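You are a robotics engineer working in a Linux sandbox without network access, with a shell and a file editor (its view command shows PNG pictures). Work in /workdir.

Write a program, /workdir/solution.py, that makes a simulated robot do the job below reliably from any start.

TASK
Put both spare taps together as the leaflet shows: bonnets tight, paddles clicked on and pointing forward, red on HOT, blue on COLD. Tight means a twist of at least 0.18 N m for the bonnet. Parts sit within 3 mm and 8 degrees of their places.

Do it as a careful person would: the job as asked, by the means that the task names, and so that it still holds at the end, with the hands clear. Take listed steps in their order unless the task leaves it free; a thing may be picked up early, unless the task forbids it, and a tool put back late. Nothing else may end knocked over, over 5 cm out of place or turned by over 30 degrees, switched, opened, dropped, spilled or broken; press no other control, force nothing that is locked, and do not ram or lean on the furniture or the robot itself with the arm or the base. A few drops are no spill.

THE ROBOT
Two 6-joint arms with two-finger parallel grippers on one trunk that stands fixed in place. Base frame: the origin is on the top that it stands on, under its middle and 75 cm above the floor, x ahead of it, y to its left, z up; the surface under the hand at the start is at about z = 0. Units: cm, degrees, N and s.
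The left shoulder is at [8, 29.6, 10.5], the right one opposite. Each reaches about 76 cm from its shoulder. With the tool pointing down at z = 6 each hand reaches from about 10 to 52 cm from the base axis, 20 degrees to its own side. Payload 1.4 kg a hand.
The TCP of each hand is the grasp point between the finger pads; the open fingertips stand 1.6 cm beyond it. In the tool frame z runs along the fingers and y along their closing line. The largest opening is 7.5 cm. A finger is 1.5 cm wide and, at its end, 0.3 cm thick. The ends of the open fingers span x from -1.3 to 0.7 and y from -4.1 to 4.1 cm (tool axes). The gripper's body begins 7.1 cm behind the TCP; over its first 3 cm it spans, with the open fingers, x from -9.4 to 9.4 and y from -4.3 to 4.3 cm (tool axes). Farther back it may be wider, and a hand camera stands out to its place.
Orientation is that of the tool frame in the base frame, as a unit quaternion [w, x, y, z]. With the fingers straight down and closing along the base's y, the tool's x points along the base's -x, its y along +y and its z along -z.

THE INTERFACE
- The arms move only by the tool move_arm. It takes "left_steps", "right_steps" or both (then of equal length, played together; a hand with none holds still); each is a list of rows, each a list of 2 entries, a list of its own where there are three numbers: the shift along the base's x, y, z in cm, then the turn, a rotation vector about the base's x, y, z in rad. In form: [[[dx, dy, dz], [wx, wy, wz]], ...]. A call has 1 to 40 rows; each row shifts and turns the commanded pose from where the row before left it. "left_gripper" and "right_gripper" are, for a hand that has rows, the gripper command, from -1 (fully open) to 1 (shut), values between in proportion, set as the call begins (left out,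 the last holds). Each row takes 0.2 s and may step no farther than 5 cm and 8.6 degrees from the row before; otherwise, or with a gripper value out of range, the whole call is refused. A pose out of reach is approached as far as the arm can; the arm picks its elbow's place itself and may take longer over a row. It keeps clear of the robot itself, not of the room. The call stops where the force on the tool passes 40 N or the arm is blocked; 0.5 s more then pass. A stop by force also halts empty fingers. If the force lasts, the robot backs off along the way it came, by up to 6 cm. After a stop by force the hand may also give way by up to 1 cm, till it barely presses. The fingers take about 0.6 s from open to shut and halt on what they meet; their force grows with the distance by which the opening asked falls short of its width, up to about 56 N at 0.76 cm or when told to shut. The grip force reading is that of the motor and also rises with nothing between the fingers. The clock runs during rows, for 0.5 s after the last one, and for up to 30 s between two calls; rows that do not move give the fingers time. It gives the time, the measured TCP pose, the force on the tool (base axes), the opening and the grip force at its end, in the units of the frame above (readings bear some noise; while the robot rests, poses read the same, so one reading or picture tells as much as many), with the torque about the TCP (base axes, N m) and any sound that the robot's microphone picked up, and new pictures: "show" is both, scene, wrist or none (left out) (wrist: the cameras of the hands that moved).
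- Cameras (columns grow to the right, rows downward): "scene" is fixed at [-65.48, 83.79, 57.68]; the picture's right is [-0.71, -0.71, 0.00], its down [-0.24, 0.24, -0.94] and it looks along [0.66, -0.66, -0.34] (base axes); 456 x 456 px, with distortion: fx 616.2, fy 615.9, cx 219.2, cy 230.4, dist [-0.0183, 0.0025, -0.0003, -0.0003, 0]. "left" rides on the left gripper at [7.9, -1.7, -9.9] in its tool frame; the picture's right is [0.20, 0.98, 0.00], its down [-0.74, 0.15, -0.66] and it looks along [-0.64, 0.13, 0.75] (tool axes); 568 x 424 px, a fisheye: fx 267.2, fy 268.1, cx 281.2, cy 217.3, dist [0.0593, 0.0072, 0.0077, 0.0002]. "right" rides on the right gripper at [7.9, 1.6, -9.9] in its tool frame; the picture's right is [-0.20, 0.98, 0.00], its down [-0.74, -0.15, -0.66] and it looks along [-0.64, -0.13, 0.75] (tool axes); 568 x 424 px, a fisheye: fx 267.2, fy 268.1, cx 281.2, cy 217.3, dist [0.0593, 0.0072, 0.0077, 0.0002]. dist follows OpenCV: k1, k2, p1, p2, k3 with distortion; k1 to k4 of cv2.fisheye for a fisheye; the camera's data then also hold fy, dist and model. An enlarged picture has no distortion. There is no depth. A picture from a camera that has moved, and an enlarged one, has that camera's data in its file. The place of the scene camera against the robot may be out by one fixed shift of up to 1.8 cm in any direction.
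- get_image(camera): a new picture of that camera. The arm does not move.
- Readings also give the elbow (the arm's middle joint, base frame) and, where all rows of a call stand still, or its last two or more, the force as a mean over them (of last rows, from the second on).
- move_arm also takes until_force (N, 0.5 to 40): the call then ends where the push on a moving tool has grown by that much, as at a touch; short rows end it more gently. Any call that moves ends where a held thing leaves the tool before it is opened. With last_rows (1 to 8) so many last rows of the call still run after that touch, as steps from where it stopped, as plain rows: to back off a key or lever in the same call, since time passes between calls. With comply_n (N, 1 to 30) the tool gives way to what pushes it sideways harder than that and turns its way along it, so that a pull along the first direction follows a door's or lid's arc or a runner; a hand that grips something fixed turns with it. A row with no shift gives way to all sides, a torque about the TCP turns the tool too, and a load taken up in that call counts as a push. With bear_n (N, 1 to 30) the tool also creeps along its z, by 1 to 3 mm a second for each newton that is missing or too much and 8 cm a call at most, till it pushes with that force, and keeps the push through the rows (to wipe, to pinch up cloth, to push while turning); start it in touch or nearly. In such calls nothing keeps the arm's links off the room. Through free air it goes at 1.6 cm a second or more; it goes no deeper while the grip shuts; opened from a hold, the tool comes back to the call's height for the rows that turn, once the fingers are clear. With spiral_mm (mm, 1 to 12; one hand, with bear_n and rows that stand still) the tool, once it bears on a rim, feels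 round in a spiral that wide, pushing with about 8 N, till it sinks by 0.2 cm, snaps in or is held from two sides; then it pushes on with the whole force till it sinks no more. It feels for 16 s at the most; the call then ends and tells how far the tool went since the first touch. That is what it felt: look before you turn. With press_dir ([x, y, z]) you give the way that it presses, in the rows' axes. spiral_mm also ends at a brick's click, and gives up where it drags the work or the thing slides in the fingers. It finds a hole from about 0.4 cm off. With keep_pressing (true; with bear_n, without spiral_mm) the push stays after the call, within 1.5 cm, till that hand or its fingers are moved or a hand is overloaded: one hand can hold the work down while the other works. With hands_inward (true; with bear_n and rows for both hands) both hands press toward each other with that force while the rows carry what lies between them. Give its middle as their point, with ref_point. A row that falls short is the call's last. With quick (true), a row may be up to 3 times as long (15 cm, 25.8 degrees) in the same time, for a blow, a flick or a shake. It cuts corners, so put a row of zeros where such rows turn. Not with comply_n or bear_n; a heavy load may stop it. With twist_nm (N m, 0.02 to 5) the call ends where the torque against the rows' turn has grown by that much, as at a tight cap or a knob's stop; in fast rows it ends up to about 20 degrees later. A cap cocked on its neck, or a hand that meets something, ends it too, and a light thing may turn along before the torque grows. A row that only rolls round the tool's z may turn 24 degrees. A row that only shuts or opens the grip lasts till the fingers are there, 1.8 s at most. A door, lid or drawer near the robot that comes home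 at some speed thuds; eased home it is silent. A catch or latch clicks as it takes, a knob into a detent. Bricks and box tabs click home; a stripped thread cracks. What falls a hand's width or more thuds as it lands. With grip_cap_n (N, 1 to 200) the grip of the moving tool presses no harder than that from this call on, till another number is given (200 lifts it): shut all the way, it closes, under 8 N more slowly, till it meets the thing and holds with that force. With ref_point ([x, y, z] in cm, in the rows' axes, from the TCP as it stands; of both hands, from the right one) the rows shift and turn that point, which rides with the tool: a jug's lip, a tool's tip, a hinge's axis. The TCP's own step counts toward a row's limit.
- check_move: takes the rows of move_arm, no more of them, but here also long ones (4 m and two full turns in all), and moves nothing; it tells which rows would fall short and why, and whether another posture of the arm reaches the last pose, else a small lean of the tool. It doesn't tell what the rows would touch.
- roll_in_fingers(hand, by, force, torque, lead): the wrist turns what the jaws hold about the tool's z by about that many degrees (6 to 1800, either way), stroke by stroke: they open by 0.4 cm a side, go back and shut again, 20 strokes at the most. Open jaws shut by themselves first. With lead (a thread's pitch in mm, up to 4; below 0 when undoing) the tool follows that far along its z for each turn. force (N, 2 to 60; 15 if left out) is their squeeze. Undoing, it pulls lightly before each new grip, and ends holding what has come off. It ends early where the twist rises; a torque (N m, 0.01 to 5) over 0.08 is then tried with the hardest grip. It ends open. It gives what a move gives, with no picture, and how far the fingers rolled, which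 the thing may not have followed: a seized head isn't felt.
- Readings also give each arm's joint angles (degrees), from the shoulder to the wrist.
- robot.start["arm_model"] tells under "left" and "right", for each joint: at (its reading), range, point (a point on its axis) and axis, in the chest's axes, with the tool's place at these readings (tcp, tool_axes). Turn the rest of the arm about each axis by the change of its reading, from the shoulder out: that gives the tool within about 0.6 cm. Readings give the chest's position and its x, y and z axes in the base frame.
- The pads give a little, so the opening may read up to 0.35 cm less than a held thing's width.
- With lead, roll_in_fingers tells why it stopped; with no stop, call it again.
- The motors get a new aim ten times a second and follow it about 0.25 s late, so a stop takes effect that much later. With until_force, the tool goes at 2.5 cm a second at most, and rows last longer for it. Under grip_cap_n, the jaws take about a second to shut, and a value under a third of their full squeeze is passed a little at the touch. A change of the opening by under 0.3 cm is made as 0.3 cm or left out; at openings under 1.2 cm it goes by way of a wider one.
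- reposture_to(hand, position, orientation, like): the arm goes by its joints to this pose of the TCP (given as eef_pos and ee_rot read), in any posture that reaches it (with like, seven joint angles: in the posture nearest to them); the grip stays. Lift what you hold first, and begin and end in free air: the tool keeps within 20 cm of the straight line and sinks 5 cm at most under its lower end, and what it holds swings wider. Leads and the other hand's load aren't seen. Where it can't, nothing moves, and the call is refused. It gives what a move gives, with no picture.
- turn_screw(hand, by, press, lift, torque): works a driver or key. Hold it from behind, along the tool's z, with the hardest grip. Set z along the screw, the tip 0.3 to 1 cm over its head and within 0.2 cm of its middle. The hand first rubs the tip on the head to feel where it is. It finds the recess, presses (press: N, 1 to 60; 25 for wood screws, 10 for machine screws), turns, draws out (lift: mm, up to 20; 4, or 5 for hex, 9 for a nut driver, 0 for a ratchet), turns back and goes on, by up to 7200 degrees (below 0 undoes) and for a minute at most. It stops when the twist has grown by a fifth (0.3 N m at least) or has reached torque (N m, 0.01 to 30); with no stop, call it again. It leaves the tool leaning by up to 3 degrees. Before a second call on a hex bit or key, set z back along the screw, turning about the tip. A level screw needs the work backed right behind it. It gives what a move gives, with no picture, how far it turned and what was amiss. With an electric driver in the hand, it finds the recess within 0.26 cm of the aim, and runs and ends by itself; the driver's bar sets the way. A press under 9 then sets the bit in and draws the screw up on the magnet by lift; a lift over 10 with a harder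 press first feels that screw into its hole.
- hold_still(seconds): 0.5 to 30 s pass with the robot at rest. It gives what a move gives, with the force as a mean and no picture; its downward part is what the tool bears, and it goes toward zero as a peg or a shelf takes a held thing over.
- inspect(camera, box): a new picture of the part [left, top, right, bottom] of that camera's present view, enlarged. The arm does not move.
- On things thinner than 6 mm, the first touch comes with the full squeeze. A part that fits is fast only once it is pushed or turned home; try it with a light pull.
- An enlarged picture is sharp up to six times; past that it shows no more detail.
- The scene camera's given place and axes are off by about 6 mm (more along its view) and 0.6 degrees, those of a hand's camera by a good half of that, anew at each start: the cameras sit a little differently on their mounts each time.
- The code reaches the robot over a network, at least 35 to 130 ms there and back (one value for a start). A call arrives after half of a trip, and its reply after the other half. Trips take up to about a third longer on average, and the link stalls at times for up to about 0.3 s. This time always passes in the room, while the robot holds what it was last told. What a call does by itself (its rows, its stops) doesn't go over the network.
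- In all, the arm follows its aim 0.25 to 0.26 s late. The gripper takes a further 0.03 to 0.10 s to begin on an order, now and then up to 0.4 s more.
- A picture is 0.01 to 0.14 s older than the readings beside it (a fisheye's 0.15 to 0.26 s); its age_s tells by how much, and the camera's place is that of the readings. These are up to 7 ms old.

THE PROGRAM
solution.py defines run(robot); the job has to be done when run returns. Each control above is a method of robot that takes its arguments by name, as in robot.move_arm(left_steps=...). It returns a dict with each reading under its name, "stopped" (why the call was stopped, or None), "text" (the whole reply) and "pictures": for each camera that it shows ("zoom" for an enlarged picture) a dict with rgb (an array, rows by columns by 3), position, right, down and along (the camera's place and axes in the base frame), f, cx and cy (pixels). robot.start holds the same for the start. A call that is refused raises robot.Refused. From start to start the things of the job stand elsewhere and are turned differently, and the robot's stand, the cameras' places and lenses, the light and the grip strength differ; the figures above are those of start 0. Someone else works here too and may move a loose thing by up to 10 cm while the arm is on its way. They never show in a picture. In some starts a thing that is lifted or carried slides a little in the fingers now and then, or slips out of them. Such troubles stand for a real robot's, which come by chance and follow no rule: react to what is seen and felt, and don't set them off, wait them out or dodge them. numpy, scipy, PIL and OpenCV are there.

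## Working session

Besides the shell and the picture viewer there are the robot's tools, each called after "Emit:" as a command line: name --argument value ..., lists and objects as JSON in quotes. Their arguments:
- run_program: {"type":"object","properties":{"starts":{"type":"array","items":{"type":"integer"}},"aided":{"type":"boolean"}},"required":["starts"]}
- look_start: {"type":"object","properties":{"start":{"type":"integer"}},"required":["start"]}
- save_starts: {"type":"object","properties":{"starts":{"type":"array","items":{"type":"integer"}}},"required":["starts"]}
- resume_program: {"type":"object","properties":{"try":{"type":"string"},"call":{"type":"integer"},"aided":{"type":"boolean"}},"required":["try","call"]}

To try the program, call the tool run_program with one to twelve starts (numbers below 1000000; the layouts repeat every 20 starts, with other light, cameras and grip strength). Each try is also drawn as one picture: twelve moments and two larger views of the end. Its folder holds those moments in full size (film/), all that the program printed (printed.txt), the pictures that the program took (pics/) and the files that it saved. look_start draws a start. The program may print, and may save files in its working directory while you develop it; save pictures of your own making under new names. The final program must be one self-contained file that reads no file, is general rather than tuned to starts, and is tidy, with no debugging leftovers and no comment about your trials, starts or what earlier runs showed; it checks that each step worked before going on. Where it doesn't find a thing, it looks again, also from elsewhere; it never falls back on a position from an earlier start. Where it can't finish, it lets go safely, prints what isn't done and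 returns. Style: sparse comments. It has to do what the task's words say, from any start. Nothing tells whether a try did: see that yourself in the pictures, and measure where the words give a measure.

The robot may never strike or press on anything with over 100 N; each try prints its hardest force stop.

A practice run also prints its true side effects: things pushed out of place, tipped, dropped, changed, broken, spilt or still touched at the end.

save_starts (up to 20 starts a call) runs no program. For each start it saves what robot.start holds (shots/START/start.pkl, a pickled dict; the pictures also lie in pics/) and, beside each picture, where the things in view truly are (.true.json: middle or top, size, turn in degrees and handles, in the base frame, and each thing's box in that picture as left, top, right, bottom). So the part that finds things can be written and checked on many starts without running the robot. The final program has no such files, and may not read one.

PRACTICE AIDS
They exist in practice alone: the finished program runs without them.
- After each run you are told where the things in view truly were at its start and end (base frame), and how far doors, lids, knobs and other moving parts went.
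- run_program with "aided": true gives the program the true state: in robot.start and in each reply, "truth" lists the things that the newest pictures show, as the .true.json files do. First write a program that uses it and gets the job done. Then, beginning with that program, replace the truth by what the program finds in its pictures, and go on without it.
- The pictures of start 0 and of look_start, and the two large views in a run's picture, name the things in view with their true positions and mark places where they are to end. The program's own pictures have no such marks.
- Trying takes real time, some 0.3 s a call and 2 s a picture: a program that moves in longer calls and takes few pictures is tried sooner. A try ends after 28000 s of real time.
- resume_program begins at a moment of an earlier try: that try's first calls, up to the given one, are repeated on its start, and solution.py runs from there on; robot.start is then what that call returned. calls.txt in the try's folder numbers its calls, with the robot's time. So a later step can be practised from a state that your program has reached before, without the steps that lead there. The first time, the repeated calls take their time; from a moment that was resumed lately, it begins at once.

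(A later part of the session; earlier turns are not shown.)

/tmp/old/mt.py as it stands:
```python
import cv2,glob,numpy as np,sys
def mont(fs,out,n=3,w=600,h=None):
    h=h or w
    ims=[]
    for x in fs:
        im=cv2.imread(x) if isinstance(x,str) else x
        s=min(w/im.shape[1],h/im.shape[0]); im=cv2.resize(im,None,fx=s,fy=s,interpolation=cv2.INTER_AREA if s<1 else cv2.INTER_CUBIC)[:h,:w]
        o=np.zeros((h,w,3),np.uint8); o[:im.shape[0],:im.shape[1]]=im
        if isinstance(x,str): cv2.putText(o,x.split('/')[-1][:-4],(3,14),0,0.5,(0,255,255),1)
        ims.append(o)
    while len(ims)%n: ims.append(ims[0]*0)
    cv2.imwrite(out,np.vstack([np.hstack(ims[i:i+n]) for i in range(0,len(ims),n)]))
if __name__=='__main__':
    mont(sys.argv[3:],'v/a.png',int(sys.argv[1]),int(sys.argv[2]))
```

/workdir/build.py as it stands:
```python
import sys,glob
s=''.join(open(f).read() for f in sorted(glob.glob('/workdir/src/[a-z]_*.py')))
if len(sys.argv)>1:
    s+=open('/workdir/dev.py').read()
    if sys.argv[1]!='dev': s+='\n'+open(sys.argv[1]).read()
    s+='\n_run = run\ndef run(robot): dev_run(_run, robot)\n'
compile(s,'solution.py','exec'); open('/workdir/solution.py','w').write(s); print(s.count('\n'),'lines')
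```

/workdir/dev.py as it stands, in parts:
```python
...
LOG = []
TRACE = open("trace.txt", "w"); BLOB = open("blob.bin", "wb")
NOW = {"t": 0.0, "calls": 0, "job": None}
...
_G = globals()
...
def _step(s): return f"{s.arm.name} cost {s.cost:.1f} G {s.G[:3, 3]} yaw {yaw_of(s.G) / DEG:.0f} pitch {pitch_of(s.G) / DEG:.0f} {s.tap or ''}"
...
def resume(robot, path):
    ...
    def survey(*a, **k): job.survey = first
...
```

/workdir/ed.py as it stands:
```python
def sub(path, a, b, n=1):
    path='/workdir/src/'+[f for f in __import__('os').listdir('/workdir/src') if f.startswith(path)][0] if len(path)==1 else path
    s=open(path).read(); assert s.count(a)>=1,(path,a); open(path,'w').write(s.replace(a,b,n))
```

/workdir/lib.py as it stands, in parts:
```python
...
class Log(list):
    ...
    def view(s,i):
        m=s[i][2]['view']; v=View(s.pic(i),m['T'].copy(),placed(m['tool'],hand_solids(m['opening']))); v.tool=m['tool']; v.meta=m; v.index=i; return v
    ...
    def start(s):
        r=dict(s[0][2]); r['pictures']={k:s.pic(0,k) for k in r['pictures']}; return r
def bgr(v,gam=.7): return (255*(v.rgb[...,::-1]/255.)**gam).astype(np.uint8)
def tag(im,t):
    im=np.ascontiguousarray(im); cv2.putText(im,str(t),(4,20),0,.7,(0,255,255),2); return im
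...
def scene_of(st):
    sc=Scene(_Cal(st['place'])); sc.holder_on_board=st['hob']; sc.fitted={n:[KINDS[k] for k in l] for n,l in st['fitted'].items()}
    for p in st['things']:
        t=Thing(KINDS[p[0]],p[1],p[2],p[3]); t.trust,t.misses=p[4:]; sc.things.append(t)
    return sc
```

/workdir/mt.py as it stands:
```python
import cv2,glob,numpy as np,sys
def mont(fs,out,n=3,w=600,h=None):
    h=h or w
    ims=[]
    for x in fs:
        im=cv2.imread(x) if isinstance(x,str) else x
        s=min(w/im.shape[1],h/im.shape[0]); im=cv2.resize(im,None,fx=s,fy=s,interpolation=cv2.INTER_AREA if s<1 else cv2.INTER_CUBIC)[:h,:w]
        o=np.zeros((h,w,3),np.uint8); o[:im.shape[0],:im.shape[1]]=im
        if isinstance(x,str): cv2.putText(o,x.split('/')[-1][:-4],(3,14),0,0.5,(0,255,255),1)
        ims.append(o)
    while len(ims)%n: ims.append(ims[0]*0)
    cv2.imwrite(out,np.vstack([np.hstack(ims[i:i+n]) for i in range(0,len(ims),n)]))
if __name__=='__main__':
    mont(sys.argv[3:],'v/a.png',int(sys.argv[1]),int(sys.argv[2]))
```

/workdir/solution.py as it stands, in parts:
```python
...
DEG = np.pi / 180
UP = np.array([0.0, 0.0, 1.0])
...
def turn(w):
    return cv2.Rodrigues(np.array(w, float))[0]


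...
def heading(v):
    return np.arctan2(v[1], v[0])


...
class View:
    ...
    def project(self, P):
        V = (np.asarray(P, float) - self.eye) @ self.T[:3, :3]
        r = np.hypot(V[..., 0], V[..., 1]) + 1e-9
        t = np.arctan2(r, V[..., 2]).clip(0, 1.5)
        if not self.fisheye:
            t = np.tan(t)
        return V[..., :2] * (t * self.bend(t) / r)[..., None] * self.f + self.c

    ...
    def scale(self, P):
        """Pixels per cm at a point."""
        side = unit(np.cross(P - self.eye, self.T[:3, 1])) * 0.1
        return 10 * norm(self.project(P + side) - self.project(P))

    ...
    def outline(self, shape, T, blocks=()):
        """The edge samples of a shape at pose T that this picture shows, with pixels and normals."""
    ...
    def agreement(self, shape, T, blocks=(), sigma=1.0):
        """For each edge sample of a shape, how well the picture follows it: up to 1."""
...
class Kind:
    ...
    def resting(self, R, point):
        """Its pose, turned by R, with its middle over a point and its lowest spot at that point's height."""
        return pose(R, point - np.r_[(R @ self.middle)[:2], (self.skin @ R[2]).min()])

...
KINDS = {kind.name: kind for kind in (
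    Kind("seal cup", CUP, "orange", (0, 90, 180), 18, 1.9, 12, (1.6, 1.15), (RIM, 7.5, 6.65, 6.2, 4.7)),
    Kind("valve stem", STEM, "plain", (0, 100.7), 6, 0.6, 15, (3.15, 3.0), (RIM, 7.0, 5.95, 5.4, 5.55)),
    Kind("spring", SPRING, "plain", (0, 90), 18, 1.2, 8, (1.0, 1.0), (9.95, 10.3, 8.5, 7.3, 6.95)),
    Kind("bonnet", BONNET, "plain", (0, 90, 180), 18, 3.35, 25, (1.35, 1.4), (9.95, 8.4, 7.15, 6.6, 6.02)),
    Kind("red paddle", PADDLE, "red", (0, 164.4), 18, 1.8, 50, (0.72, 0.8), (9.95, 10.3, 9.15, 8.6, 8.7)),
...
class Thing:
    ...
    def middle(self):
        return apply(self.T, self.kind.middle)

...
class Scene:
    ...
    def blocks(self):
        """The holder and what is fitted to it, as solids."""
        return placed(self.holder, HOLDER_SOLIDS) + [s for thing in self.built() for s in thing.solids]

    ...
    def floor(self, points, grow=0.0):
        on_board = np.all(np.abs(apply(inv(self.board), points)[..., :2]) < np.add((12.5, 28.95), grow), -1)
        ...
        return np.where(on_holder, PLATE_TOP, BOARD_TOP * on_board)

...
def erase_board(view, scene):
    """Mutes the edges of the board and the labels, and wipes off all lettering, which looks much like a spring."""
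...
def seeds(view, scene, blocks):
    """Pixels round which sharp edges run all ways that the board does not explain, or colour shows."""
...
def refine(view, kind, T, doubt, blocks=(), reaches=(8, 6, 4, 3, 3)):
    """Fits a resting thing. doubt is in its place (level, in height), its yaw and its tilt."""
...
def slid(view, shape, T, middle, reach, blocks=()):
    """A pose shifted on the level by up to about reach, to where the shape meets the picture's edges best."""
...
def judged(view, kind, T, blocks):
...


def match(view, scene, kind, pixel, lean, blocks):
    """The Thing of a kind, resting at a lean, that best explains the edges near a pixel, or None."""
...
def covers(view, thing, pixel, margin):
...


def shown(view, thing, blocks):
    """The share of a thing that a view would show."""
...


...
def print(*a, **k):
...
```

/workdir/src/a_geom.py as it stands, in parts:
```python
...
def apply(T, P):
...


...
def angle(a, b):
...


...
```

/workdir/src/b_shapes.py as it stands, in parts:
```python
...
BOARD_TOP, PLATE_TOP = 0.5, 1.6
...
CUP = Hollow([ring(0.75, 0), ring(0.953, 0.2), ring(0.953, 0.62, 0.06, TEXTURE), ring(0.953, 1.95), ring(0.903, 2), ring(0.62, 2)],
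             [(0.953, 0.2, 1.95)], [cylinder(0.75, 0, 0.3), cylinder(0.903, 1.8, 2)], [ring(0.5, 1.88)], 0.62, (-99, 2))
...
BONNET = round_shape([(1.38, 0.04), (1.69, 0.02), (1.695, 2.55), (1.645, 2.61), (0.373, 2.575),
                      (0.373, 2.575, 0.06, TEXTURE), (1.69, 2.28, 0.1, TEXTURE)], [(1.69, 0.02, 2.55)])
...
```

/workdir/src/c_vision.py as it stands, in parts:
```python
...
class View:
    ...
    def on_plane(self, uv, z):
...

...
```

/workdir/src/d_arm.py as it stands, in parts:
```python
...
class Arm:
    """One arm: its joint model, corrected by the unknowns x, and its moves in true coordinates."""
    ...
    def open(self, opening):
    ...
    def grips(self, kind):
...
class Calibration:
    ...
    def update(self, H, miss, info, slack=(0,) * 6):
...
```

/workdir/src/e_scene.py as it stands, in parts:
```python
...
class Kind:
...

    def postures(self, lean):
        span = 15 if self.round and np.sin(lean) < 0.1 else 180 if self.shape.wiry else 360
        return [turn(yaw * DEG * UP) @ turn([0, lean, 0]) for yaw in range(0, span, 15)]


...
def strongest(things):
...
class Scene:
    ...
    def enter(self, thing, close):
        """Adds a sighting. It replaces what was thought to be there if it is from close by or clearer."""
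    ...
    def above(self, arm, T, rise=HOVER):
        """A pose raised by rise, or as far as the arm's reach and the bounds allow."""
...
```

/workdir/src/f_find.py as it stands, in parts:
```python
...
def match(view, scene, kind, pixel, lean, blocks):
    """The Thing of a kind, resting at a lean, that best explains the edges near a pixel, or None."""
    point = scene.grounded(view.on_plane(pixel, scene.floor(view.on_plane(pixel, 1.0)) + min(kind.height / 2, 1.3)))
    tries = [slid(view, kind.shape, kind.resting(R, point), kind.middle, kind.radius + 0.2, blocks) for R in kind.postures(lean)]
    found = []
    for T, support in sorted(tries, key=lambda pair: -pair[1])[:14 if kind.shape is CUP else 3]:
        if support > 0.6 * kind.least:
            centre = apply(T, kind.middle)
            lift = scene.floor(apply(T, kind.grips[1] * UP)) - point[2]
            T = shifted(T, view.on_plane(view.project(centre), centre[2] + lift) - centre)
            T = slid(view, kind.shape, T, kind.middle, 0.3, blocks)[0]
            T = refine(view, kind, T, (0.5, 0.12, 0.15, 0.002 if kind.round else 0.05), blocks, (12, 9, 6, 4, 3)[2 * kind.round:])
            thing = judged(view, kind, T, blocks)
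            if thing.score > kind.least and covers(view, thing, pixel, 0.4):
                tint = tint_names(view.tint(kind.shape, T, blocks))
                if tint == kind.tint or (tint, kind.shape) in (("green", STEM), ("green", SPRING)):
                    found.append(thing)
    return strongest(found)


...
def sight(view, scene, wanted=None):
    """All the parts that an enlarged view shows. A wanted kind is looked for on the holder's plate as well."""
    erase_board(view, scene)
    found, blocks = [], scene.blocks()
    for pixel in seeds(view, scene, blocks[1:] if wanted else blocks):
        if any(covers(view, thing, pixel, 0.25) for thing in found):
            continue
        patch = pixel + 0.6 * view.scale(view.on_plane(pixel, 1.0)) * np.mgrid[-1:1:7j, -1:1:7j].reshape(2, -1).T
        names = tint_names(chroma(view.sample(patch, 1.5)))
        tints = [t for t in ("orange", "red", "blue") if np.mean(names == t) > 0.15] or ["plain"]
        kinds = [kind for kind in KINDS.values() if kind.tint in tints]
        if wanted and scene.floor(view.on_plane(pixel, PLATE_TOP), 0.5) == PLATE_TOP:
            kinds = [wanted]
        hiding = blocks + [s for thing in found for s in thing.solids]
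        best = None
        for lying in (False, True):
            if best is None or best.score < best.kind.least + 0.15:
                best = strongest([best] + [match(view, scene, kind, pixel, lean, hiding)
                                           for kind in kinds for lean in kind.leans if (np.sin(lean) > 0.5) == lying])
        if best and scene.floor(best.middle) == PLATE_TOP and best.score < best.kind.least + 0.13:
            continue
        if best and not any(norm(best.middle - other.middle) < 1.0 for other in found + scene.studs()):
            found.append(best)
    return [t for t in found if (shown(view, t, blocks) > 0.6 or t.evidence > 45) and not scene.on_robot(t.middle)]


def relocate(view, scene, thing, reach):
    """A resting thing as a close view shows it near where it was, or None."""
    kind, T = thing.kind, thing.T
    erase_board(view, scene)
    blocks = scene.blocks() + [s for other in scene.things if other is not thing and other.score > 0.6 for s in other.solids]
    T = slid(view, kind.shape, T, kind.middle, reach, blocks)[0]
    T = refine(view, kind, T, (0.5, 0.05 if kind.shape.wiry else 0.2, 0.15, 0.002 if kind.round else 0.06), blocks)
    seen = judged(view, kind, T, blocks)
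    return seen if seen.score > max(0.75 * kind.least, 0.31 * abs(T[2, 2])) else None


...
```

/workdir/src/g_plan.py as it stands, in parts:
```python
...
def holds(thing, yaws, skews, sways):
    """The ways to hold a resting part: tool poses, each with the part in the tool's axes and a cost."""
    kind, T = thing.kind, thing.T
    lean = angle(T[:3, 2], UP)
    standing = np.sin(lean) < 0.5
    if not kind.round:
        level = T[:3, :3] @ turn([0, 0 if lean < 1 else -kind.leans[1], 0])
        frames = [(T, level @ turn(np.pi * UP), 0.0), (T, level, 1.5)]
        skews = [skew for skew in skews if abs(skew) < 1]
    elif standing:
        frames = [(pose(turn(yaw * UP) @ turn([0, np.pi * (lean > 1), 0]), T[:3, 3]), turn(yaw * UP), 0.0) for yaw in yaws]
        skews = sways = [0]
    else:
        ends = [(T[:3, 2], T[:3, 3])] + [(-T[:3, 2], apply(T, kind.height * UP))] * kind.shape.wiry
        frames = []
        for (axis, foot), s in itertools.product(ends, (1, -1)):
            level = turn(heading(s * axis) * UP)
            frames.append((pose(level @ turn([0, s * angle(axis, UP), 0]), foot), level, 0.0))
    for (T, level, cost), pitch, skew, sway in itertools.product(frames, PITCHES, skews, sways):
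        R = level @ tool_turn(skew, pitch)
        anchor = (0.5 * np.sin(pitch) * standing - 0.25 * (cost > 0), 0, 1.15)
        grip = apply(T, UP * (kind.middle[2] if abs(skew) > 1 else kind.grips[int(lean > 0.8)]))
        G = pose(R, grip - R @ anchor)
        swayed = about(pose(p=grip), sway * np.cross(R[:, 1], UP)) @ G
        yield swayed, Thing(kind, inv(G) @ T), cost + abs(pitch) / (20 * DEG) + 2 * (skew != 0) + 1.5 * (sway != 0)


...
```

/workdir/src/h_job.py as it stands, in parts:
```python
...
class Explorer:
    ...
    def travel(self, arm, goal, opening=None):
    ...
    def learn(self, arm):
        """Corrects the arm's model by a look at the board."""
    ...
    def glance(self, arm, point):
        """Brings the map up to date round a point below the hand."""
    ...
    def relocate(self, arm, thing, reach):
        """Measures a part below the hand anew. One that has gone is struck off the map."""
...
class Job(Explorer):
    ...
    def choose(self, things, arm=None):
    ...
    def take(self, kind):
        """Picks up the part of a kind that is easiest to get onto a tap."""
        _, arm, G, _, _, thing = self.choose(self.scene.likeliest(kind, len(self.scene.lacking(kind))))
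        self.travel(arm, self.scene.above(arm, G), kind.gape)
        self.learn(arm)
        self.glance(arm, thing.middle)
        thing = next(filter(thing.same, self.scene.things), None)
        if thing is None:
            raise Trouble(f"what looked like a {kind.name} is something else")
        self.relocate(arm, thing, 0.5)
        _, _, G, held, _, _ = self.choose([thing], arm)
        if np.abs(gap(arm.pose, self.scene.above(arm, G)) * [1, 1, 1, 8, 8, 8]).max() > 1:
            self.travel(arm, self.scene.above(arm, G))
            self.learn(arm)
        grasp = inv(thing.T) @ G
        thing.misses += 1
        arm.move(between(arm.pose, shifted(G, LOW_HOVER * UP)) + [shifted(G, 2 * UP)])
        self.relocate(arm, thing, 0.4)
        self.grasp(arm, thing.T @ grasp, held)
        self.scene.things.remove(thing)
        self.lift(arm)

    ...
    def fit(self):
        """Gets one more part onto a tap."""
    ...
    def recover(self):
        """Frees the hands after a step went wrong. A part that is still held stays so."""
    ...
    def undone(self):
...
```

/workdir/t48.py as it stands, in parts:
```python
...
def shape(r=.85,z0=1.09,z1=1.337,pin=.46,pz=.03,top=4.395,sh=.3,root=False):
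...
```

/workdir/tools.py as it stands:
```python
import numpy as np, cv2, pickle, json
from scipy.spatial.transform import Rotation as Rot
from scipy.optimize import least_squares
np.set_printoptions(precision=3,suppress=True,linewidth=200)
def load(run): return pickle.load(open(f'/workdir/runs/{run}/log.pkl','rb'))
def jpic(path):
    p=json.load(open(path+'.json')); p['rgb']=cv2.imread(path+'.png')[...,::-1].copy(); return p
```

```bash
cd /workdir; cp old/solution_041.py solution.py; grep -v " board " runs/043_start455/trace.txt | cut -c1-190 | tail -n 60; cat lib.py | head -60
```

```text
[-1 c0 0s] ==== insist calibrate []
[23 c23 680s] ==== insist g [8]
[26 c26 684s]   sight 26 
[27 c27 684s]   sight 27 blue paddle 0.83
[28 c28 684s]   sight 28 
[31 c31 691s]   sight 31 
[36 c36 699s]   sight 36 red paddle 0.86
[39 c39 702s]   sight 39 red paddle 0.79
[40 c40 702s]   sight 40 red paddle 0.75
[41 c41 702s]   sight 41 red paddle 0.82
[44 c44 709s]   sight 44 red paddle 0.83
[45 c45 709s]   sight 45 
[46 c46 709s]   sight 46 
[49 c49 715s]   sight 49 spring 0.30
[50 c50 715s]   sight 50 bonnet 0.56
[51 c51 715s]   sight 51 bonnet 0.56
[54 c54 722s]   sight 54 blue paddle 0.69
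[54 c54 722s]   map red paddle [ 31.49 -46.17   1.35] lean 2 yaw -179 sc 0.83 trust 355
[54 c54 722s]   map spring [ 26.53 -10.38   1.22] lean 0 yaw 0 sc 0.30 trust 11
[54 c54 722s]   map bonnet [26.1  -9.35  2.18] lean 90 yaw -120 sc 0.56 trust 59
[54 c54 722s]   map blue paddle [22.54 13.23  0.72] lean 0 yaw 78 sc 0.83 trust 147
[54 c54 722s]  search bonnet
[54 c54 722s]  choose right cost 7.8 G [26.06 -9.42  3.33] yaw 60 pitch -0  bonnet [26.1  -9.35  2.18] lean 90 yaw -120 sc 0.56
[57 c57 756s]   sight 57 spring 0.37
[58 c58 756s]   relocate 58 None None
[58 c58 756s] PRINT the bonnet is not where it was
[58 c58 756s]  recover
[59 c59 761s]  search bonnet
[62 c62 763s]   sight 62 spring 0.28; spring 0.35
[63 c63 763s]   sight 63 bonnet 0.56
[63 c63 763s]   map red paddle [ 31.49 -46.17   1.35] lean 2 yaw -179 sc 0.83 trust 355
[63 c63 763s]   map blue paddle [22.54 13.23  0.72] lean 0 yaw 78 sc 0.83 trust 147
[63 c63 763s]   map spring [ 26.53 -10.38   1.22] lean 0 yaw 0 sc 0.30 trust 19
[63 c63 763s]   map spring [ 23.78 -11.62   1.06] lean 90 yaw 153 sc 0.37 trust 24
[63 c63 763s]   map bonnet [ 24.68 -11.12   1.81] lean 180 yaw -180 sc 0.56 trust 22
[63 c63 763s]  choose right cost 10.7 G [ 24.59 -10.76   2.84] yaw 105 pitch -31  bonnet [ 24.68 -11.12   1.81] lean 180 yaw -180 sc 0.56
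[66 c66 800s]   sight 66 spring 0.39; spring 0.32
[66 c66 800s]   relocate 66 None None
[67 c67 800s]   relocate 67 bonnet [ 24.86 -10.55   1.72] lean 180 yaw -180 sc 0.46 [ 1.77  5.68 -0.9 ]
[67 c67 800s]  choose right cost 10.6 G [ 24.86 -10.18   2.75] yaw 91 pitch -31  bonnet [ 24.86 -10.55   1.72] lean 180 yaw -180 sc 0.56
[71 c71 836s]   relocate 71 None None
[71 c71 836s] PRINT the bonnet is not where it was
[71 c71 836s]  recover
[72 c72 837s] PRINT real 460 cpu 215 calls 72
from tools import *
import glob
for f in sorted(glob.glob('/workdir/src/[a-z]_*.py')): exec(compile(open(f).read(),f,'exec'))
from mt import mont
def overlay(v,items,k=1,gam=.7):
    im=(255*(v.rgb[...,::-1]/255.)**gam).astype(np.uint8)
    im=cv2.resize(im,None,fx=k,fy=k,interpolation=cv2.INTER_CUBIC) if k!=1 else im.copy()
    for it in items:
        shape,T=it[:2]; _,uv,n=v.outline(shape,T,*it[2:])
        for p in uv: cv2.circle(im,tuple(np.round(((p+.5)*k-.5)*16).astype(int)),12,(0,255,255),-1,cv2.LINE_AA,4)
    return im
class FakeRobot:
    def __init__(s,start): s.start=start
class Log(list):
    def __init__(s,run):
        d=glob.glob(f'/workdir/runs/{run}*')[0] if not run.startswith('/') else run
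        s.dir=d; super().__init__(pickle.load(open(d+'/log.pkl','rb')))
    def pic(s,i,key=None):
        ps=s[i][2]['pictures']; p=dict(ps[key] if key else list(ps.values())[0])
        if 'at' in p:
            with open(s.dir+'/blob.bin','rb') as f: f.seek(p['at'][0]); p['png']=np.frombuffer(f.read(p['at'][1]),np.uint8)
        if 'rgb' not in p: p['rgb']=cv2.imdecode(p['png'],1)
        return p
    def view(s,i):
        m=s[i][2]['view']; v=View(s.pic(i),m['T'].copy(),placed(m['tool'],hand_solids(m['opening']))); v.tool=m['tool']; v.meta=m; v.index=i; return v
    def views(s): return [i for i,e in enumerate(s) if 'view' in e[2]]
    def notes(s,tag=None): return [(i,e[1]) for i,e in enumerate(s) if e[0]=='note' and (tag is None or e[1]['tag']==tag)]
    def start(s):
        r=dict(s[0][2]); r['pictures']={k:s.pic(0,k) for k in r['pictures']}; return r
def bgr(v,gam=.7): return (255*(v.rgb[...,::-1]/255.)**gam).astype(np.uint8)
def tag(im,t):
    im=np.ascontiguousarray(im); cv2.putText(im,str(t),(4,20),0,.7,(0,255,255),2); return im
def truths(L,upto=None):
    out={}
    for e in L[:upto]:
        t=e[2].get('truth') or []
        if isinstance(t,dict): t=sum((v['things'] if isinstance(v,dict) else v for v in t.values()),[])
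        for th in t:
            l=out.setdefault(th['name'],[])
            if not any(norm(np.array(o['centre'])-th['centre'])<1 for o in l): l.append(th)
    return out
class Replay:
    class Refused(Exception): pass
    def __init__(s,L): s.L=L; s.i=0; s.start=L.start()
    def __getattr__(s,name):
        def call(**k):
            s.i+=1
            while s.L[s.i][0] in ('note',): s.i+=1
            assert s.L[s.i][0]==name,(s.i,name,s.L[s.i][0])
            r=dict(s.L[s.i][2]); r['pictures']={key:s.L.pic(s.i,key) for key in r['pictures']}; return r
        return call
class _Cal:
    def __init__(s,p): s.place=p
    board=Calibration.board
def scene_of(st):
    sc=Scene(_Cal(st['place'])); sc.holder_on_board=st['hob']; sc.fitted={n:[KINDS[k] for k in l] for n,l in st['fitted'].items()}
    for p in st['things']:
        t=Thing(KINDS[p[0]],p[1],p[2],p[3]); t.trust,t.misses=p[4:]; sc.things.append(t)
    return sc
```

```bash
cd /workdir && cat > t101.py <<'E'
from lib import *
L=Log('043_start455'); kind=KINDS['bonnet']; ims=[]
for i in (50,51,57,58,63,66,67,71):
    v=L.view(i); sc=scene_of(v.meta['state']); erase_board(v,sc); blocks=sc.blocks()
    best=None
    for yaw in range(200,290,10):
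        T=kind.resting(turn(yaw*DEG*UP)@turn([0,np.pi/2,0]),np.array([24.7,-11.5,0.7]))
        T=slid(v,kind.shape,T,kind.middle,0.6,blocks)[0]
        T=refine(v,kind,T,(0.5,0.2,0.15,0.002),blocks)
        t=judged(v,kind,T,blocks)
        if best is None or t.score>best.score: best=t
    edges,uv,n=v.outline(kind.shape,best.T,blocks); ag=v.agreement(kind.shape,best.T,blocks,kind.shape.blur)
    print(i,best.middle.round(2),round(heading(best.T[:3,2])/DEG),'score',round(best.score,2),'ev',round(best.evidence),'shown',round(shown(v,best,blocks),2),'scale',round(v.scale(best.middle)),'floor',sc.floor(best.middle))
    sd=seeds(v,sc,blocks[1:]); print('   seeds on it',[tuple(p.round()) for p in sd if covers(v,best,p,0.4)], len(sd))
    for p in [p for p in sd if covers(v,best,p,0.4)][:3]:
        r=[match(v,sc,kind,p,lean,blocks) for lean in kind.leans]
        print('     ',[(x.middle.round(1).tolist(),round(float(x.score),2),round(x.evidence)) if x else None for x in r])
    im=bgr(v).copy()
    for p,a in zip(uv,ag): cv2.circle(im,tuple(np.round(p).astype(int)),1,(0,255,0) if a>0.4 else (0,0,255),-1)
    c=v.project(best.middle); r=int(2.8*v.scale(best.middle)); im=cv2.getRectSubPix(im,(2*r,2*r),tuple(map(float,c)))
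    ims.append(tag(cv2.resize(im,(380,380)),i))
cv2.imwrite('m455b.png',np.vstack([np.hstack(ims[:4]),np.hstack(ims[4:])]))
E
time timeout 150 python3 t101.py; grep -n "def round_shape" -A22 solution.py; grep -n "^class Shape" -A42 solution.py
```

```text
50 [ 24.76 -11.38   2.36] -118 score 0.36 ev -7 shown 0.95 scale 18 floor 0.5
   seeds on it [(np.float64(75.0), np.float64(501.0)), (np.float64(39.0), np.float64(518.0))] 3
      [None, ([26.1, -9.3, 2.2], 0.56, 29), None]
      [None, ([26.1, -9.3, 2.2], 0.56, 29), None]
51 [ 24.73 -11.4    2.41] -119 score 0.36 ev -7 shown 0.95 scale 23 floor 0.5
   seeds on it [(np.float64(339.0), np.float64(70.0)), (np.float64(296.0), np.float64(98.0)), (np.float64(276.0), np.float64(20.0))] 3
      [None, ([26.1, -9.3, 2.2], 0.56, 30), None]
      [None, ([26.1, -9.4, 2.2], 0.56, 30), None]
      [None, None, None]
57 [ 24.38 -11.38   2.39] -162 score 0.28 ev -22 shown 0.99 scale 53 floor 0.5
   seeds on it [(np.float64(292.0), np.float64(161.0)), (np.float64(227.0), np.float64(98.0)), (np.float64(230.0), np.float64(264.0))] 3
      [None, None, None]
      [None, None, None]
      [None, None, None]
58 [ 24.89 -11.72   2.49] -160 score 0.26 ev -17 shown 0.72 scale 93 floor 0.5
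   seeds on it [(np.float64(337.0), np.float64(53.0))] 1
      [None, None, None]
63 [ 24.23 -11.46   2.35] -164 score 0.42 ev 3 shown 0.9 scale 23 floor 0.5
   seeds on it [(np.float64(46.0), np.float64(351.0)), (np.float64(24.0), np.float64(312.0)), (np.float64(15.0), np.float64(394.0))] 4
      [None, ([24.3, -11.2, 2.2], 0.56, 21), ([24.7, -11.1, 1.8], 0.56, 22)]
      [None, None, None]
      [None, None, ([24.7, -11.1, 1.8], 0.57, 23)]
66 [ 24.46 -11.37   2.46] -162 score 0.43 ev 4 shown 0.98 scale 51 floor 0.5
   seeds on it [(np.float64(301.0), np.float64(234.0))] 1
      [None, None, None]
67 [ 24.46 -11.35   2.33] -160 score 0.36 ev -5 shown 0.98 scale 89 floor 0.5
   seeds on it [(np.float64(312.0), np.float64(182.0))] 1
      [None, None, None]
71 [ 24.28 -11.92   2.36] -154 score 0.35 ev -6 shown 0.82 scale 93 floor 0.5
   seeds on it [(np.float64(292.0), np.float64(117.0))] 1
      [None, None, None]
254:def round_shape(rings, walls):
255-    return Shape([ring(*r) for r in rings], walls)
256-
257-
258-BOARD_TOP, PLATE_TOP = 0.5, 1.6
259-RIM = 7.12
260-TAPS = {"HOT": np.array([-0.215, 5.0, 0]), "COLD": np.array([-0.215, -5.0, 0])}
261-HOLDER_SOLIDS = [box(-5, 5, -10, 10, 0, PLATE_TOP - 0.08), box(2.9, 3.8, -8.5, 8.5, 0, 5.85)] + [
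262-    solid for x, y, _ in TAPS.values()
263-    for solid in (cylinder(1.35, 4.2, RIM, x, y), cylinder(1.65, 5.75, 6.05, x, y),
264-                  cylinder(0.55, 2.6, 4.2, x, y), box(x, 3, y - 0.7, y + 0.7, 4.2, 5.6))]
265-TAP_WALL = [solid for a in np.arange(12) * np.pi / 6 for solid in placed(pose(turn(a * UP)), [box(1.05, 1.3, -0.35, 0.35, 4.2, 7.05)])]
266-MARK_STEP = 0.2
267-LABELS = np.vstack([rectangle(-4.595, -2.765, 2.19, 7.795, PLATE_TOP, MARK_STEP, RED),
268-                    rectangle(-4.595, -2.765, -7.795, -2.19, PLATE_TOP, MARK_STEP, BLUE)])
269-BOARD = rectangle(-12.445, 12.47, 28.915, -28.915, 0.4, MARK_STEP, LIGHT)
270-TAG = rectangle(-12.075, -10.85, -6.0, 6.0, BOARD_TOP, MARK_STEP, LIGHT)
271-
272-FINGER = np.array([(0.70, 0.30, 1.35), (0.74, 0.757, -1.31), (0.78, 2.22, -4.85),
273-                   (0.65, 0.0, 1.45), (-0.58, -0.035, 1.26), (-4.31, 0.15, -3.06)])
274-FINGER_PARTS = [
275-    [(0.66, 0, 1.55), (0.68, 0.28, 1.55), (-0.56, 0, 1.55), (-0.56, 0.28, 1.55),
276-     (0.74, 0.03, -1.3), (0.74, 0.76, -1.3), (-2.85, 0.08, -1.3), (-2.85, 0.6, -1.3)],
184:class Shape:
185-    """Fixed edges, round walls (radius, foot, top) about z, and further solids."""
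186-    wiry, blur = False, 1.5
187-
188-    def __init__(self, edges, walls=(), solids=()):
189-        self.fixed = np.vstack(edges)
190-        self.walls = walls
191-        self.solids = [cylinder(*w) for w in walls] + list(solids)
192-
193-    def edges(self, eye):
194-        end_on = np.abs(self.fixed[:, 3:6] @ unit(eye)) > 0.87
195-        found, far = [self.fixed[self.wiry | ~end_on]], np.hypot(eye[0], eye[1])
196-        for r, z0, z1 in self.walls:
197-            if far > 1.5 * r:
198-                for a in heading(eye) + np.array([1, -1]) * np.arccos(r / far):
199-                    x, y = r * np.cos(a), r * np.sin(a)
200-                    found.append(chain([(x, y, z0), (x, y, z1)], 0.12))
201-        found = np.vstack(found)
202-        return found[~hidden(found[:, :3], eye, self.solids, -0.025)]
203-
204-
205-class Hollow(Shape):
206-    """A round shape whose lining shows only through its mouths, of a radius and at two heights."""
207-
208-    def __init__(self, edges, walls, solids, lining, radius, mouths):
209-        super().__init__(edges, walls, solids)
210-        self.lining, self.radius, self.mouths = np.vstack(lining), radius, mouths
211-
212-    def edges(self, eye):
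213-        sight = eye - self.lining[:, :3]
214-        exits = self.lining[:, :3] + sight * ((np.clip(eye[2], *self.mouths) - self.lining[:, 2]) / sight[:, 2])[:, None]
215-        return np.vstack([super().edges(eye), self.lining[norm(exits[:, :2]) < self.radius]])
216-
217-
218-class Coil(Hollow):
219-    """Wire wound about z, which shows as a texture."""
220-    wiry, blur = True, 1.0
221-
222-    def __init__(self, outer, inner, length):
223-        turns = np.linspace(0.1, length - 0.08, 8)
224-        edges = [ring(outer, z, 0.12, ANY if z in turns[[0, -1]] else TEXTURE) for z in turns]
225-        edges += [ring(inner + 0.04, z) for z in (0.02, length)]
226-        lining = [ring(inner, z, 0.12, TEXTURE) for z in turns]
real	0m16.871s
user	0m17.722s
sys	0m0.393s
```

View /workdir/m455b.png

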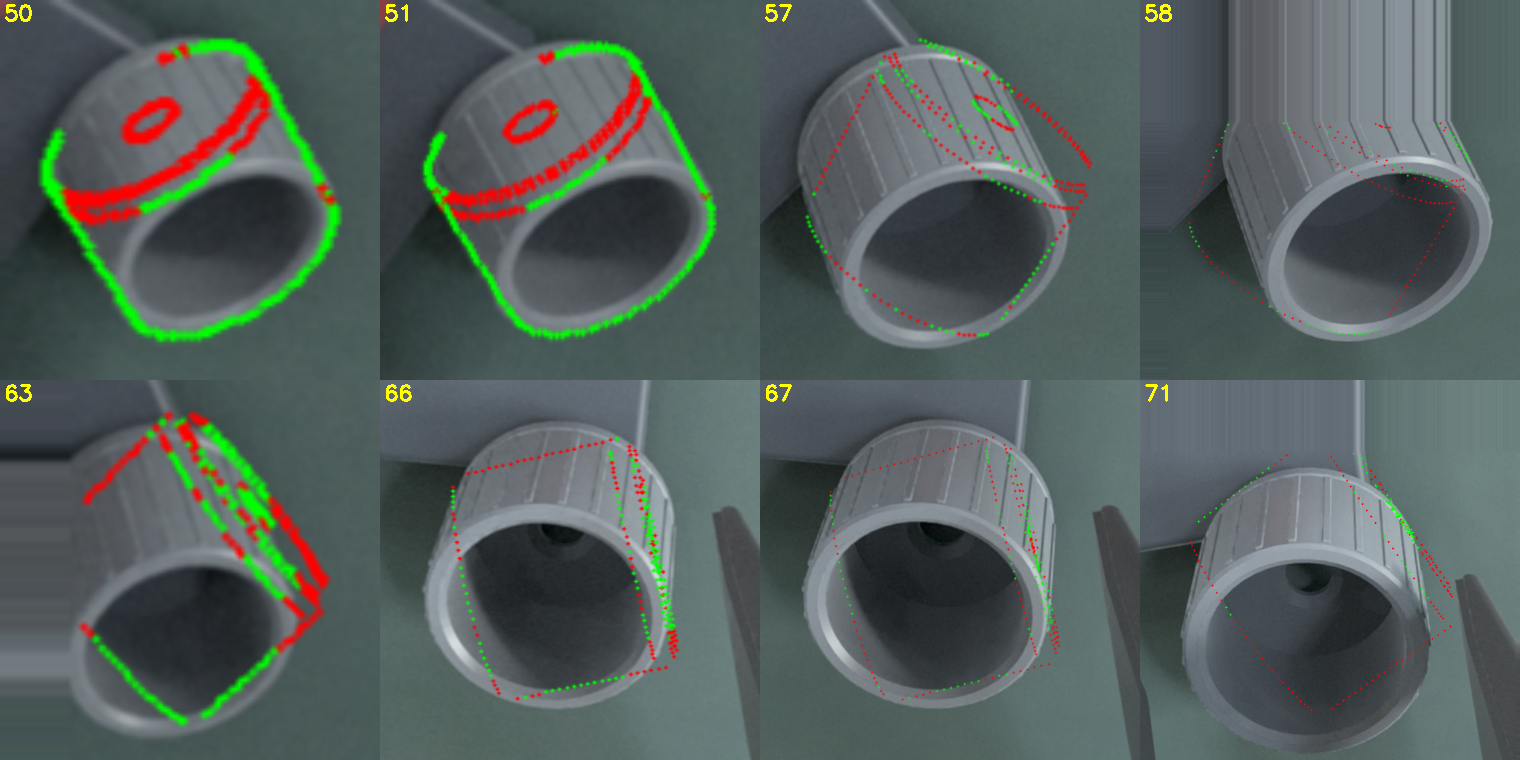

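```bash
cd /workdir && cat > p1.py <<'E'
from ed import sub
import glob
def any_sub(old,new):
    hits=[f for f in sorted(glob.glob('src/[a-z]_*.py')) if old in open(f).read()]
    assert len(hits)==1,(old,hits); sub(hits[0][4],old,new)
any_sub('''    def postures(self, lean):
''','''    def propped(self, lean):
        """Whether it takes something to lean on for it to rest so."""
        return np.abs(self.leans - lean).min() > 12 * DEG

    def postures(self, lean):
''')
any_sub('''    tries = [slid(view, kind.shape, kind.resting(R, point), kind.middle, kind.radius + 0.2, blocks) for R in kind.postures(lean)]
    found = []
''','''    tries = [slid(view, kind.shape, kind.resting(R, point), kind.middle, kind.radius + 0.2, blocks) for R in kind.postures(lean)]
    found, propped = [], kind.propped(lean)
    tilt = 0.2 if propped else 0.002 if kind.round else 0.05
''')
any_sub('''            lift = scene.floor(apply(T, kind.grips[1] * UP)) - point[2]
''','''            lift = (BOARD_TOP if propped else scene.floor(apply(T, kind.grips[1] * UP))) - point[2]
''')
any_sub('''(0.5, 0.12, 0.15, 0.002 if kind.round else 0.05), blocks, (12''','''(0.5, 0.12, 0.15, tilt), blocks, (12''')
any_sub('''A wanted kind is looked for on the holder's plate as well."""''','''A wanted kind is also looked for on the plate and propped against it."""''')
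any_sub('''        if wanted and scene.floor(view.on_plane(pixel, PLATE_TOP), 0.5) == PLATE_TOP:
            kinds = [wanted]
''','''        spot = view.on_plane(pixel, PLATE_TOP)
        if wanted and scene.floor(spot, 0.5) == PLATE_TOP:
            kinds = [wanted]
''')
any_sub('''        if best and scene.floor(best.middle) == PLATE_TOP and best.score''','''        if wanted in kinds and wanted.shape in (CUP, BONNET) and scene.floor(spot, 4) > scene.floor(spot, -1.5):
            leaning = [match(view, scene, wanted, pixel, lean * DEG, hiding) for lean in (35, 55, 125, 145)]
            leaning = strongest(t for t in leaning if t and t.score > wanted.least + 0.1)
            if leaning and (best is None or leaning.score > best.score + 0.07):
                best = leaning
        if best and scene.floor(best.middle) == PLATE_TOP and best.score''')
any_sub('''    T = refine(view, kind, T, (0.5, 0.05 if kind.shape.wiry else 0.2, 0.15, 0.002 if kind.round else 0.06), blocks)
''','''    level = kind.round and not kind.propped(angle(T[:3, 2], UP))
    T = refine(view, kind, T, (0.5, 0.05 if kind.shape.wiry else 0.2, 0.15, 0.002 if level else 0.06), blocks)
''')
any_sub('''        self.travel(arm, self.scene.above(arm, G), kind.gape)
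        self.learn(arm)
        self.glance(arm, thing.middle)
''','''        try:
            self.travel(arm, self.scene.above(arm, G), kind.gape)
        except Trouble:
            thing.misses += 1
            raise
        self.learn(arm)
        self.glance(arm, thing.middle)
''')
E
python3 p1.py && cat > t102.py <<'E'
from lib import *
import time
L=Log('043_start455'); kind=KINDS['bonnet']; ims=[]; last=None
for i in (50,51,63,57,58,66,67,71):
    v=L.view(i); sc=scene_of(v.meta['state']); sc.things=[]; t0=time.time()
    r=sight(v,sc,kind) if i in (50,51,63) else [relocate(v,sc,last,0.5)]
    print(i,[t and (t.kind.name,t.middle.round(2).tolist(),round(angle(t.T[:3,2],UP)/DEG),round(heading(t.T[:3,2])/DEG),round(float(t.score),2),round(t.evidence)) for t in r],round(time.time()-t0,1))
    last=next((t for t in r if t and t.kind is kind),last)
E
time timeout 100 python3 t102.py
```

```text
50 [('bonnet', [24.69, -11.44, 2.46], 152, -89, 0.87, 95)] 2.2
51 [('bonnet', [24.71, -11.43, 2.42], 154, -88, 0.88, 99)] 2.2
63 [('bonnet', [24.68, -11.47, 2.44], 148, -88, 0.81, 71)] 3.0
57 [('bonnet', [24.73, -11.44, 2.38], 149, -92, 0.78, 76)] 0.2
58 [('bonnet', [24.75, -11.36, 2.3], 149, -91, 0.67, 40)] 0.2
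66 [('bonnet', [24.71, -11.43, 2.3], 152, -91, 0.84, 87)] 0.2
67 [('bonnet', [24.7, -11.43, 2.31], 152, -90, 0.79, 74)] 0.2
71 [('bonnet', [24.7, -11.42, 2.46], 154, -89, 0.77, 68)] 0.2
real	0m9.684s
user	0m10.803s
sys	0m0.856s
```

```bash
cd /workdir && cat > p2.py <<'E'
from ed import sub
import glob
def any_sub(old,new):
    hits=[f for f in sorted(glob.glob('src/[a-z]_*.py')) if old in open(f).read()]
    assert len(hits)==1,(old,hits); sub(hits[0][4],old,new)
any_sub('''    standing = np.sin(lean) < 0.5
''','''    standing = np.sin(lean) < 0.5 and not (kind.round and kind.propped(lean))
''')
E
python3 p2.py && cat > exp/r455b.py <<'E'
def run(robot):
    job = resume(robot, "/workdir/runs/043_start455/ck23.pkl"); job.link.last.update({k: v for k, v in robot.start.items() if k not in ("pictures", "arm_model")})
    job.survey(); job.lost = np.array([25., -12, 10])
    for _ in range(2):
        try:
            job.fit(); break
        except Trouble as t:
            print(t); job.recover()
    print(job.undone())
E
cat > t103.py <<'E'
from lib import *
import time
exec(open('dev.py').read().replace('TRACE = open("trace.txt", "w"); BLOB = open("blob.bin", "wb")','TRACE = open("/tmp/trace.txt", "w"); BLOB = open("/tmp/blob.bin", "wb")'))
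L=Log('043_start455'); kind=KINDS['bonnet']
job=resume(None,"/workdir/runs/043_start455/ck23.pkl")
Arm.spares_itself=lambda *a,**k: True
v=L.view(51); sc=job.scene
r=_G['sight'].__closure__ and None
import builtins
LOG.extend([("x",{},{"view":{"drawn":[]}})]*100)
th=[t for t in sight(v,sc,kind) if t.kind is kind][0]; sc.enter(th,True)
t0=time.time(); s=job.choose([th]); builtins.print(_step(s),time.time()-t0)
E
timeout 100 python3 t103.py; python3 build.py exp/r455b.py
```

```text
right cost 10.1 G [ 24.72 -11.77   3.46] yaw 92 pitch 15  46.23796224594116
2302 lines
```

Emit:
resume_program --try "041_start455" --call 412

```text
start 455: the program ran to its end; ended at 864 s after 62 calls; force stops 0; side effects: none; picture: runs/044_start455/film.png
truly, at the start (base frame, cm): seal cup middle [19.1, -20.9, 1.5], turned 3.0 degrees; valve stem middle [24.6, 1.2, 2.7], turned 130.0 degrees; spring middle [30.2, 13.7, 0.7], turned 81.0 degrees; seal cup middle [25.9, -47.4, 1.5], turned -23.0 degrees; valve stem middle [20.4, -33.3, 2.7], turned 14.0 degrees; spring middle [24.9, -41.3, 1.2], turned 77.0 degrees; bonnet middle [28.1, -8.7, 1.8], turned -78.0 degrees; red paddle middle [31.5, -46.5, 1.3], turned -90.0 degrees; bonnet middle [29.7, -40.5, 1.8], turned 47.0 degrees; blue paddle middle [22.3, 13.0, 0.8], turned 168.0 degrees; red hot water paddle middle [45.4, 20.1, 20.0], turned to -0.0 degrees (shut 0.0, open 20.0); blue cold water paddle middle [45.0, 9.8, 20.0], turned to -0.0 degrees (shut 0.0, open 20.0); drip tray grille middle [48.2, 15.2, 2.8], turned -92.0 degrees; drip tray middle [48.2, 15.2, 1.9], turned -92.0 degrees; water dispenser middle [59.0, 14.7, 19.3], turned -92.0 degrees; tap holder middle [28.5, -23.0, 3.8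], turned -90.0 degrees
truly, at the end (base frame, cm): valve stem middle [28.3, -28.0, 7.7], turned 85.0 degrees; valve stem middle [28.3, -18.0, 7.7], turned 74.0 degrees; spring middle [28.4, -28.1, 7.7], turned 126.0 degrees; bonnet middle [28.3, -28.0, 8.1], turned -121.0 degrees; red paddle middle [31.4, -46.5, 1.3], turned -90.0 degrees; bonnet middle [28.3, -18.0, 7.3], turned 91.0 degrees; blue paddle middle [22.3, 13.0, 0.8], turned 168.0 degrees; tap holder middle [28.5, -23.0, 3.8], turned -90.0 degrees; tap kit board middle [28.5, -23.0, 0.7], turned -90.0 degrees; red hot water paddle middle [45.4, 20.1, 20.0], turned to -0.0 degrees (shut 0.0, open 20.0); leaflet middle [54.7, -49.5, 13.3], turned -96.0 degrees; drip tray grille middle [48.2, 15.2, 2.8], turned -92.0 degrees; drip tray middle [48.2, 15.2, 1.9], turned -92.0 degrees; grey and yellow cloth middle [57.3, -12.7, 1.1], its own corners [[49.1, -6.0, 0.3], [44.2, -5.5, 0.3], [55.0, -2.2, 0.3], [48.2, -9.5, 0.8]], 32% lying open; water dispenser middle [59.0, 14.7, 19.3], turned -92.0 degrees
truly, parts that move: red hot water paddle turns from 0 (shut) to 20 (open) degrees: -0 at the start, -0 to -0 on the way, -0 at the end; blue cold water paddle turns from 0 (shut) to 20 (open) degrees: -0 at the start, -0 to -0 on the way, -0 at the end
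864s ['red paddle on HOT', 'blue paddle on COLD', 'bonnet tight on COLD']
864s real 460 cpu 199 calls 85
```

```bash
cd /workdir; d=$(ls -d runs/*_start455 | tail -1); grep -v " board " $d/trace.txt | cut -c1-170 | tail -n 60; python3 build.py
```

```text
[0 c23 0s]  search bonnet
[3 c26 649s]   sight 3 
[6 c29 658s]   sight 6 bonnet 0.85
[6 c29 658s]   map bonnet [ 24.71 -11.44   2.46] lean 151 yaw 74 sc 0.85 trust 64
[6 c29 658s]  choose right cost 10.4 G [ 24.68 -11.78   3.5 ] yaw 85 pitch 15  bonnet [ 24.71 -11.44   2.46] lean 151 yaw 74 sc 0.85
[9 c32 692s]   sight 9 spring 0.51
[10 c33 692s]   relocate 10 bonnet [ 24.7  -11.44   2.35] lean 153 yaw 75 sc 0.80 [-0.06  0.02 -1.07]
[10 c33 692s]  choose right cost 11.0 G [ 24.68 -11.77   3.39] yaw 87 pitch 15  bonnet [ 24.7  -11.44   2.35] lean 153 yaw 75 sc 0.85
[12 c35 726s]   relocate 12 bonnet [ 24.66 -11.4    2.39] lean 153 yaw 74 sc 0.76 [-0.42  0.43  0.38]
[13 c36 728s]   lower left -0.06 z 3.36 F [0.5, 0.6, 1.9]
[14 c37 731s]   close 3.24 25.30 F [-0.2, -0.4, -0.4]
[15 c38 731s]   held 15 True 0.83 open 3.24 mid [ 0.11 -0.    0.78] moved [ 0.16 -0.01 -1.67] [ 0.16  0.89 -0.81]
[16 c39 733s]  put_down right cost 8.9 G [ 26.78 -39.18   3.08] yaw -61 pitch -31 
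[21 c44 774s]   sight 21 
[22 c45 774s]   held 22 True 0.73 open 3.24 mid [ 0.14 -0.01  0.74] moved [ 0.29 -0.09 -0.36] [ 0.1   0.46 -0.2 ]
[23 c46 778s]   stop/heard: stopped in row 3 (right hand): the force on the tool changed by as muc None
[23 c46 778s]   lower left 0.21 z 3.10 F [-0.6, 0.0, 0.1]
[25 c48 781s]  choose right cost 5.2 G [ 26.07 -37.96   2.99] yaw -60 pitch 46  bonnet [ 26.53 -38.75   2.19] lean 90 yaw 120 sc 1.00
[28 c51 800s]   sight 28 spring 0.27; spring 0.27; spring 0.33; bonnet 0.64
[28 c51 800s]   relocate 28 bonnet [ 26.68 -39.02   2.23] lean 90 yaw 119 sc 0.64 [ 1.51 -2.76  0.32]
[29 c52 800s]   relocate 29 bonnet [ 26.7  -39.03   2.24] lean 90 yaw 119 sc 0.70 [ 0.14 -0.14  0.14]
[29 c52 800s]  choose right cost 5.2 G [ 26.25 -38.24   3.04] yaw -61 pitch 46  bonnet [ 26.7  -39.03   2.24] lean 90 yaw 119 sc 0.64
[31 c54 822s]   relocate 31 bonnet [ 26.6  -39.09   2.26] lean 90 yaw 119 sc 0.68 [-0.94 -0.57  0.13]
[32 c55 824s]   lower left 0.05 z 3.10 F [-0.1, 0.1, 0.6]
[33 c56 826s]   close 3.24 25.00 F [-1.1, -0.3, 0.7]
[34 c57 826s]   held 34 True 0.70 open 3.24 mid [0.18 0.02 1.17] moved [ 1.04  0.16 -0.39] [0.01 1.23 0.04]
[35 c58 828s]  put_down right cost 2.5 G [ 26.9  -39.41   3.03] yaw -60 pitch -31 
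[38 c61 833s]   sight 38 
[39 c62 833s]   held 39 True 0.79 open 3.24 mid [0.14 0.   1.26] moved [-0.44 -0.13  0.86] [ 0.02 -1.12 -0.13]
[40 c63 837s]   stop/heard: stopped in row 3 (right hand): the force on the tool changed by as muc None
[40 c63 837s]   lower left 0.18 z 3.14 F [0.2, -0.4, 0.6]
[42 c65 840s]  choose right cost 0.0 G [ 26.53 -38.75   3.  ] yaw -23 pitch -0  bonnet [ 26.53 -38.75   1.81] lean 0 yaw -60 sc 1.00
[45 c68 844s]   sight 45 bonnet 0.81
[45 c68 844s]   relocate 45 bonnet [ 26.43 -38.7    1.89] lean 0 yaw -60 sc 0.81 [-0.98  0.43  0.77]
[46 c69 844s]   relocate 46 bonnet [ 26.44 -38.7    1.9 ] lean 0 yaw 0 sc 0.78 [0.02 0.08 0.1 ]
[46 c69 844s]  choose right cost 0.0 G [ 26.44 -38.7    3.08] yaw -23 pitch -0  bonnet [ 26.44 -38.7    1.9 ] lean 0 yaw 0 sc 0.81
[48 c71 847s]   relocate 48 bonnet [ 26.48 -38.68   1.83] lean 0 yaw 0 sc 0.79 [ 0.38  0.14 -0.65]
[49 c72 849s]   lower left -0.18 z 2.84 F [-0.3, -0.8, 1.0]
[50 c73 851s]   close 3.31 24.90 F [-1.5, -0.3, 0.0]
[51 c74 851s]   held 51 True 0.76 open 3.31 mid [-0.06  0.    0.9 ] moved [-0.69  0.02 -0.26] [ 0.03 -0.44  0.  ]
[52 c75 853s]  insert right cost 0.1 G [ 28.29 -27.76   8.81] yaw 6 pitch -0 COLD
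[55 c78 857s]   held 55 True 0.78 open 3.31 mid [-0.07  0.    0.91] moved [-0.04  0.03  0.09] [-0.14 -0.02 -0.01]
[55 c78 857s]   tap 55 COLD moved [0.4  0.48 0.01] part [ -1.92  -3.05 119.76] lean [-0.17  0.3 ]
[57 c80 859s]   held 57 True 0.78 open 3.31 mid [-0.07  0.01  0.9 ] moved [ 0.01  0.01 -0.07] [-0.04 -0.06 -0.  ]
[57 c80 859s]   tap 57 COLD moved [-0.22  0.71  0.05] part [ 0.35 -0.24 82.78] lean [-0.18  0.26]
[58 c81 861s]   stop/heard: stopped in row 2 (right hand): the force on the tool changed by as muc None
[58 c81 861s]   lower left 0.20 z 9.03 F [-2.3, -0.3, -0.5]
[59 c82 861s]   held 59 True 0.78 open 3.31 mid [-0.07  0.01  0.9 ] moved [-0.02  0.01 -0.03] [-0.1  -0.77  0.  ]
[62 c85 864s]   tap 62 COLD moved [0.21 0.84 0.18] part None lean None
[62 c85 864s]   on_tap 62 (array([-0.21,  0.02,  7.07]), 0.77, 'lean', 1, 'yaw', 0.0)
[62 c85 864s] PRINT ['red paddle on HOT', 'blue paddle on COLD', 'bonnet tight on COLD']
[62 c85 864s] PRINT real 460 cpu 199 calls 85
2151 lines
```

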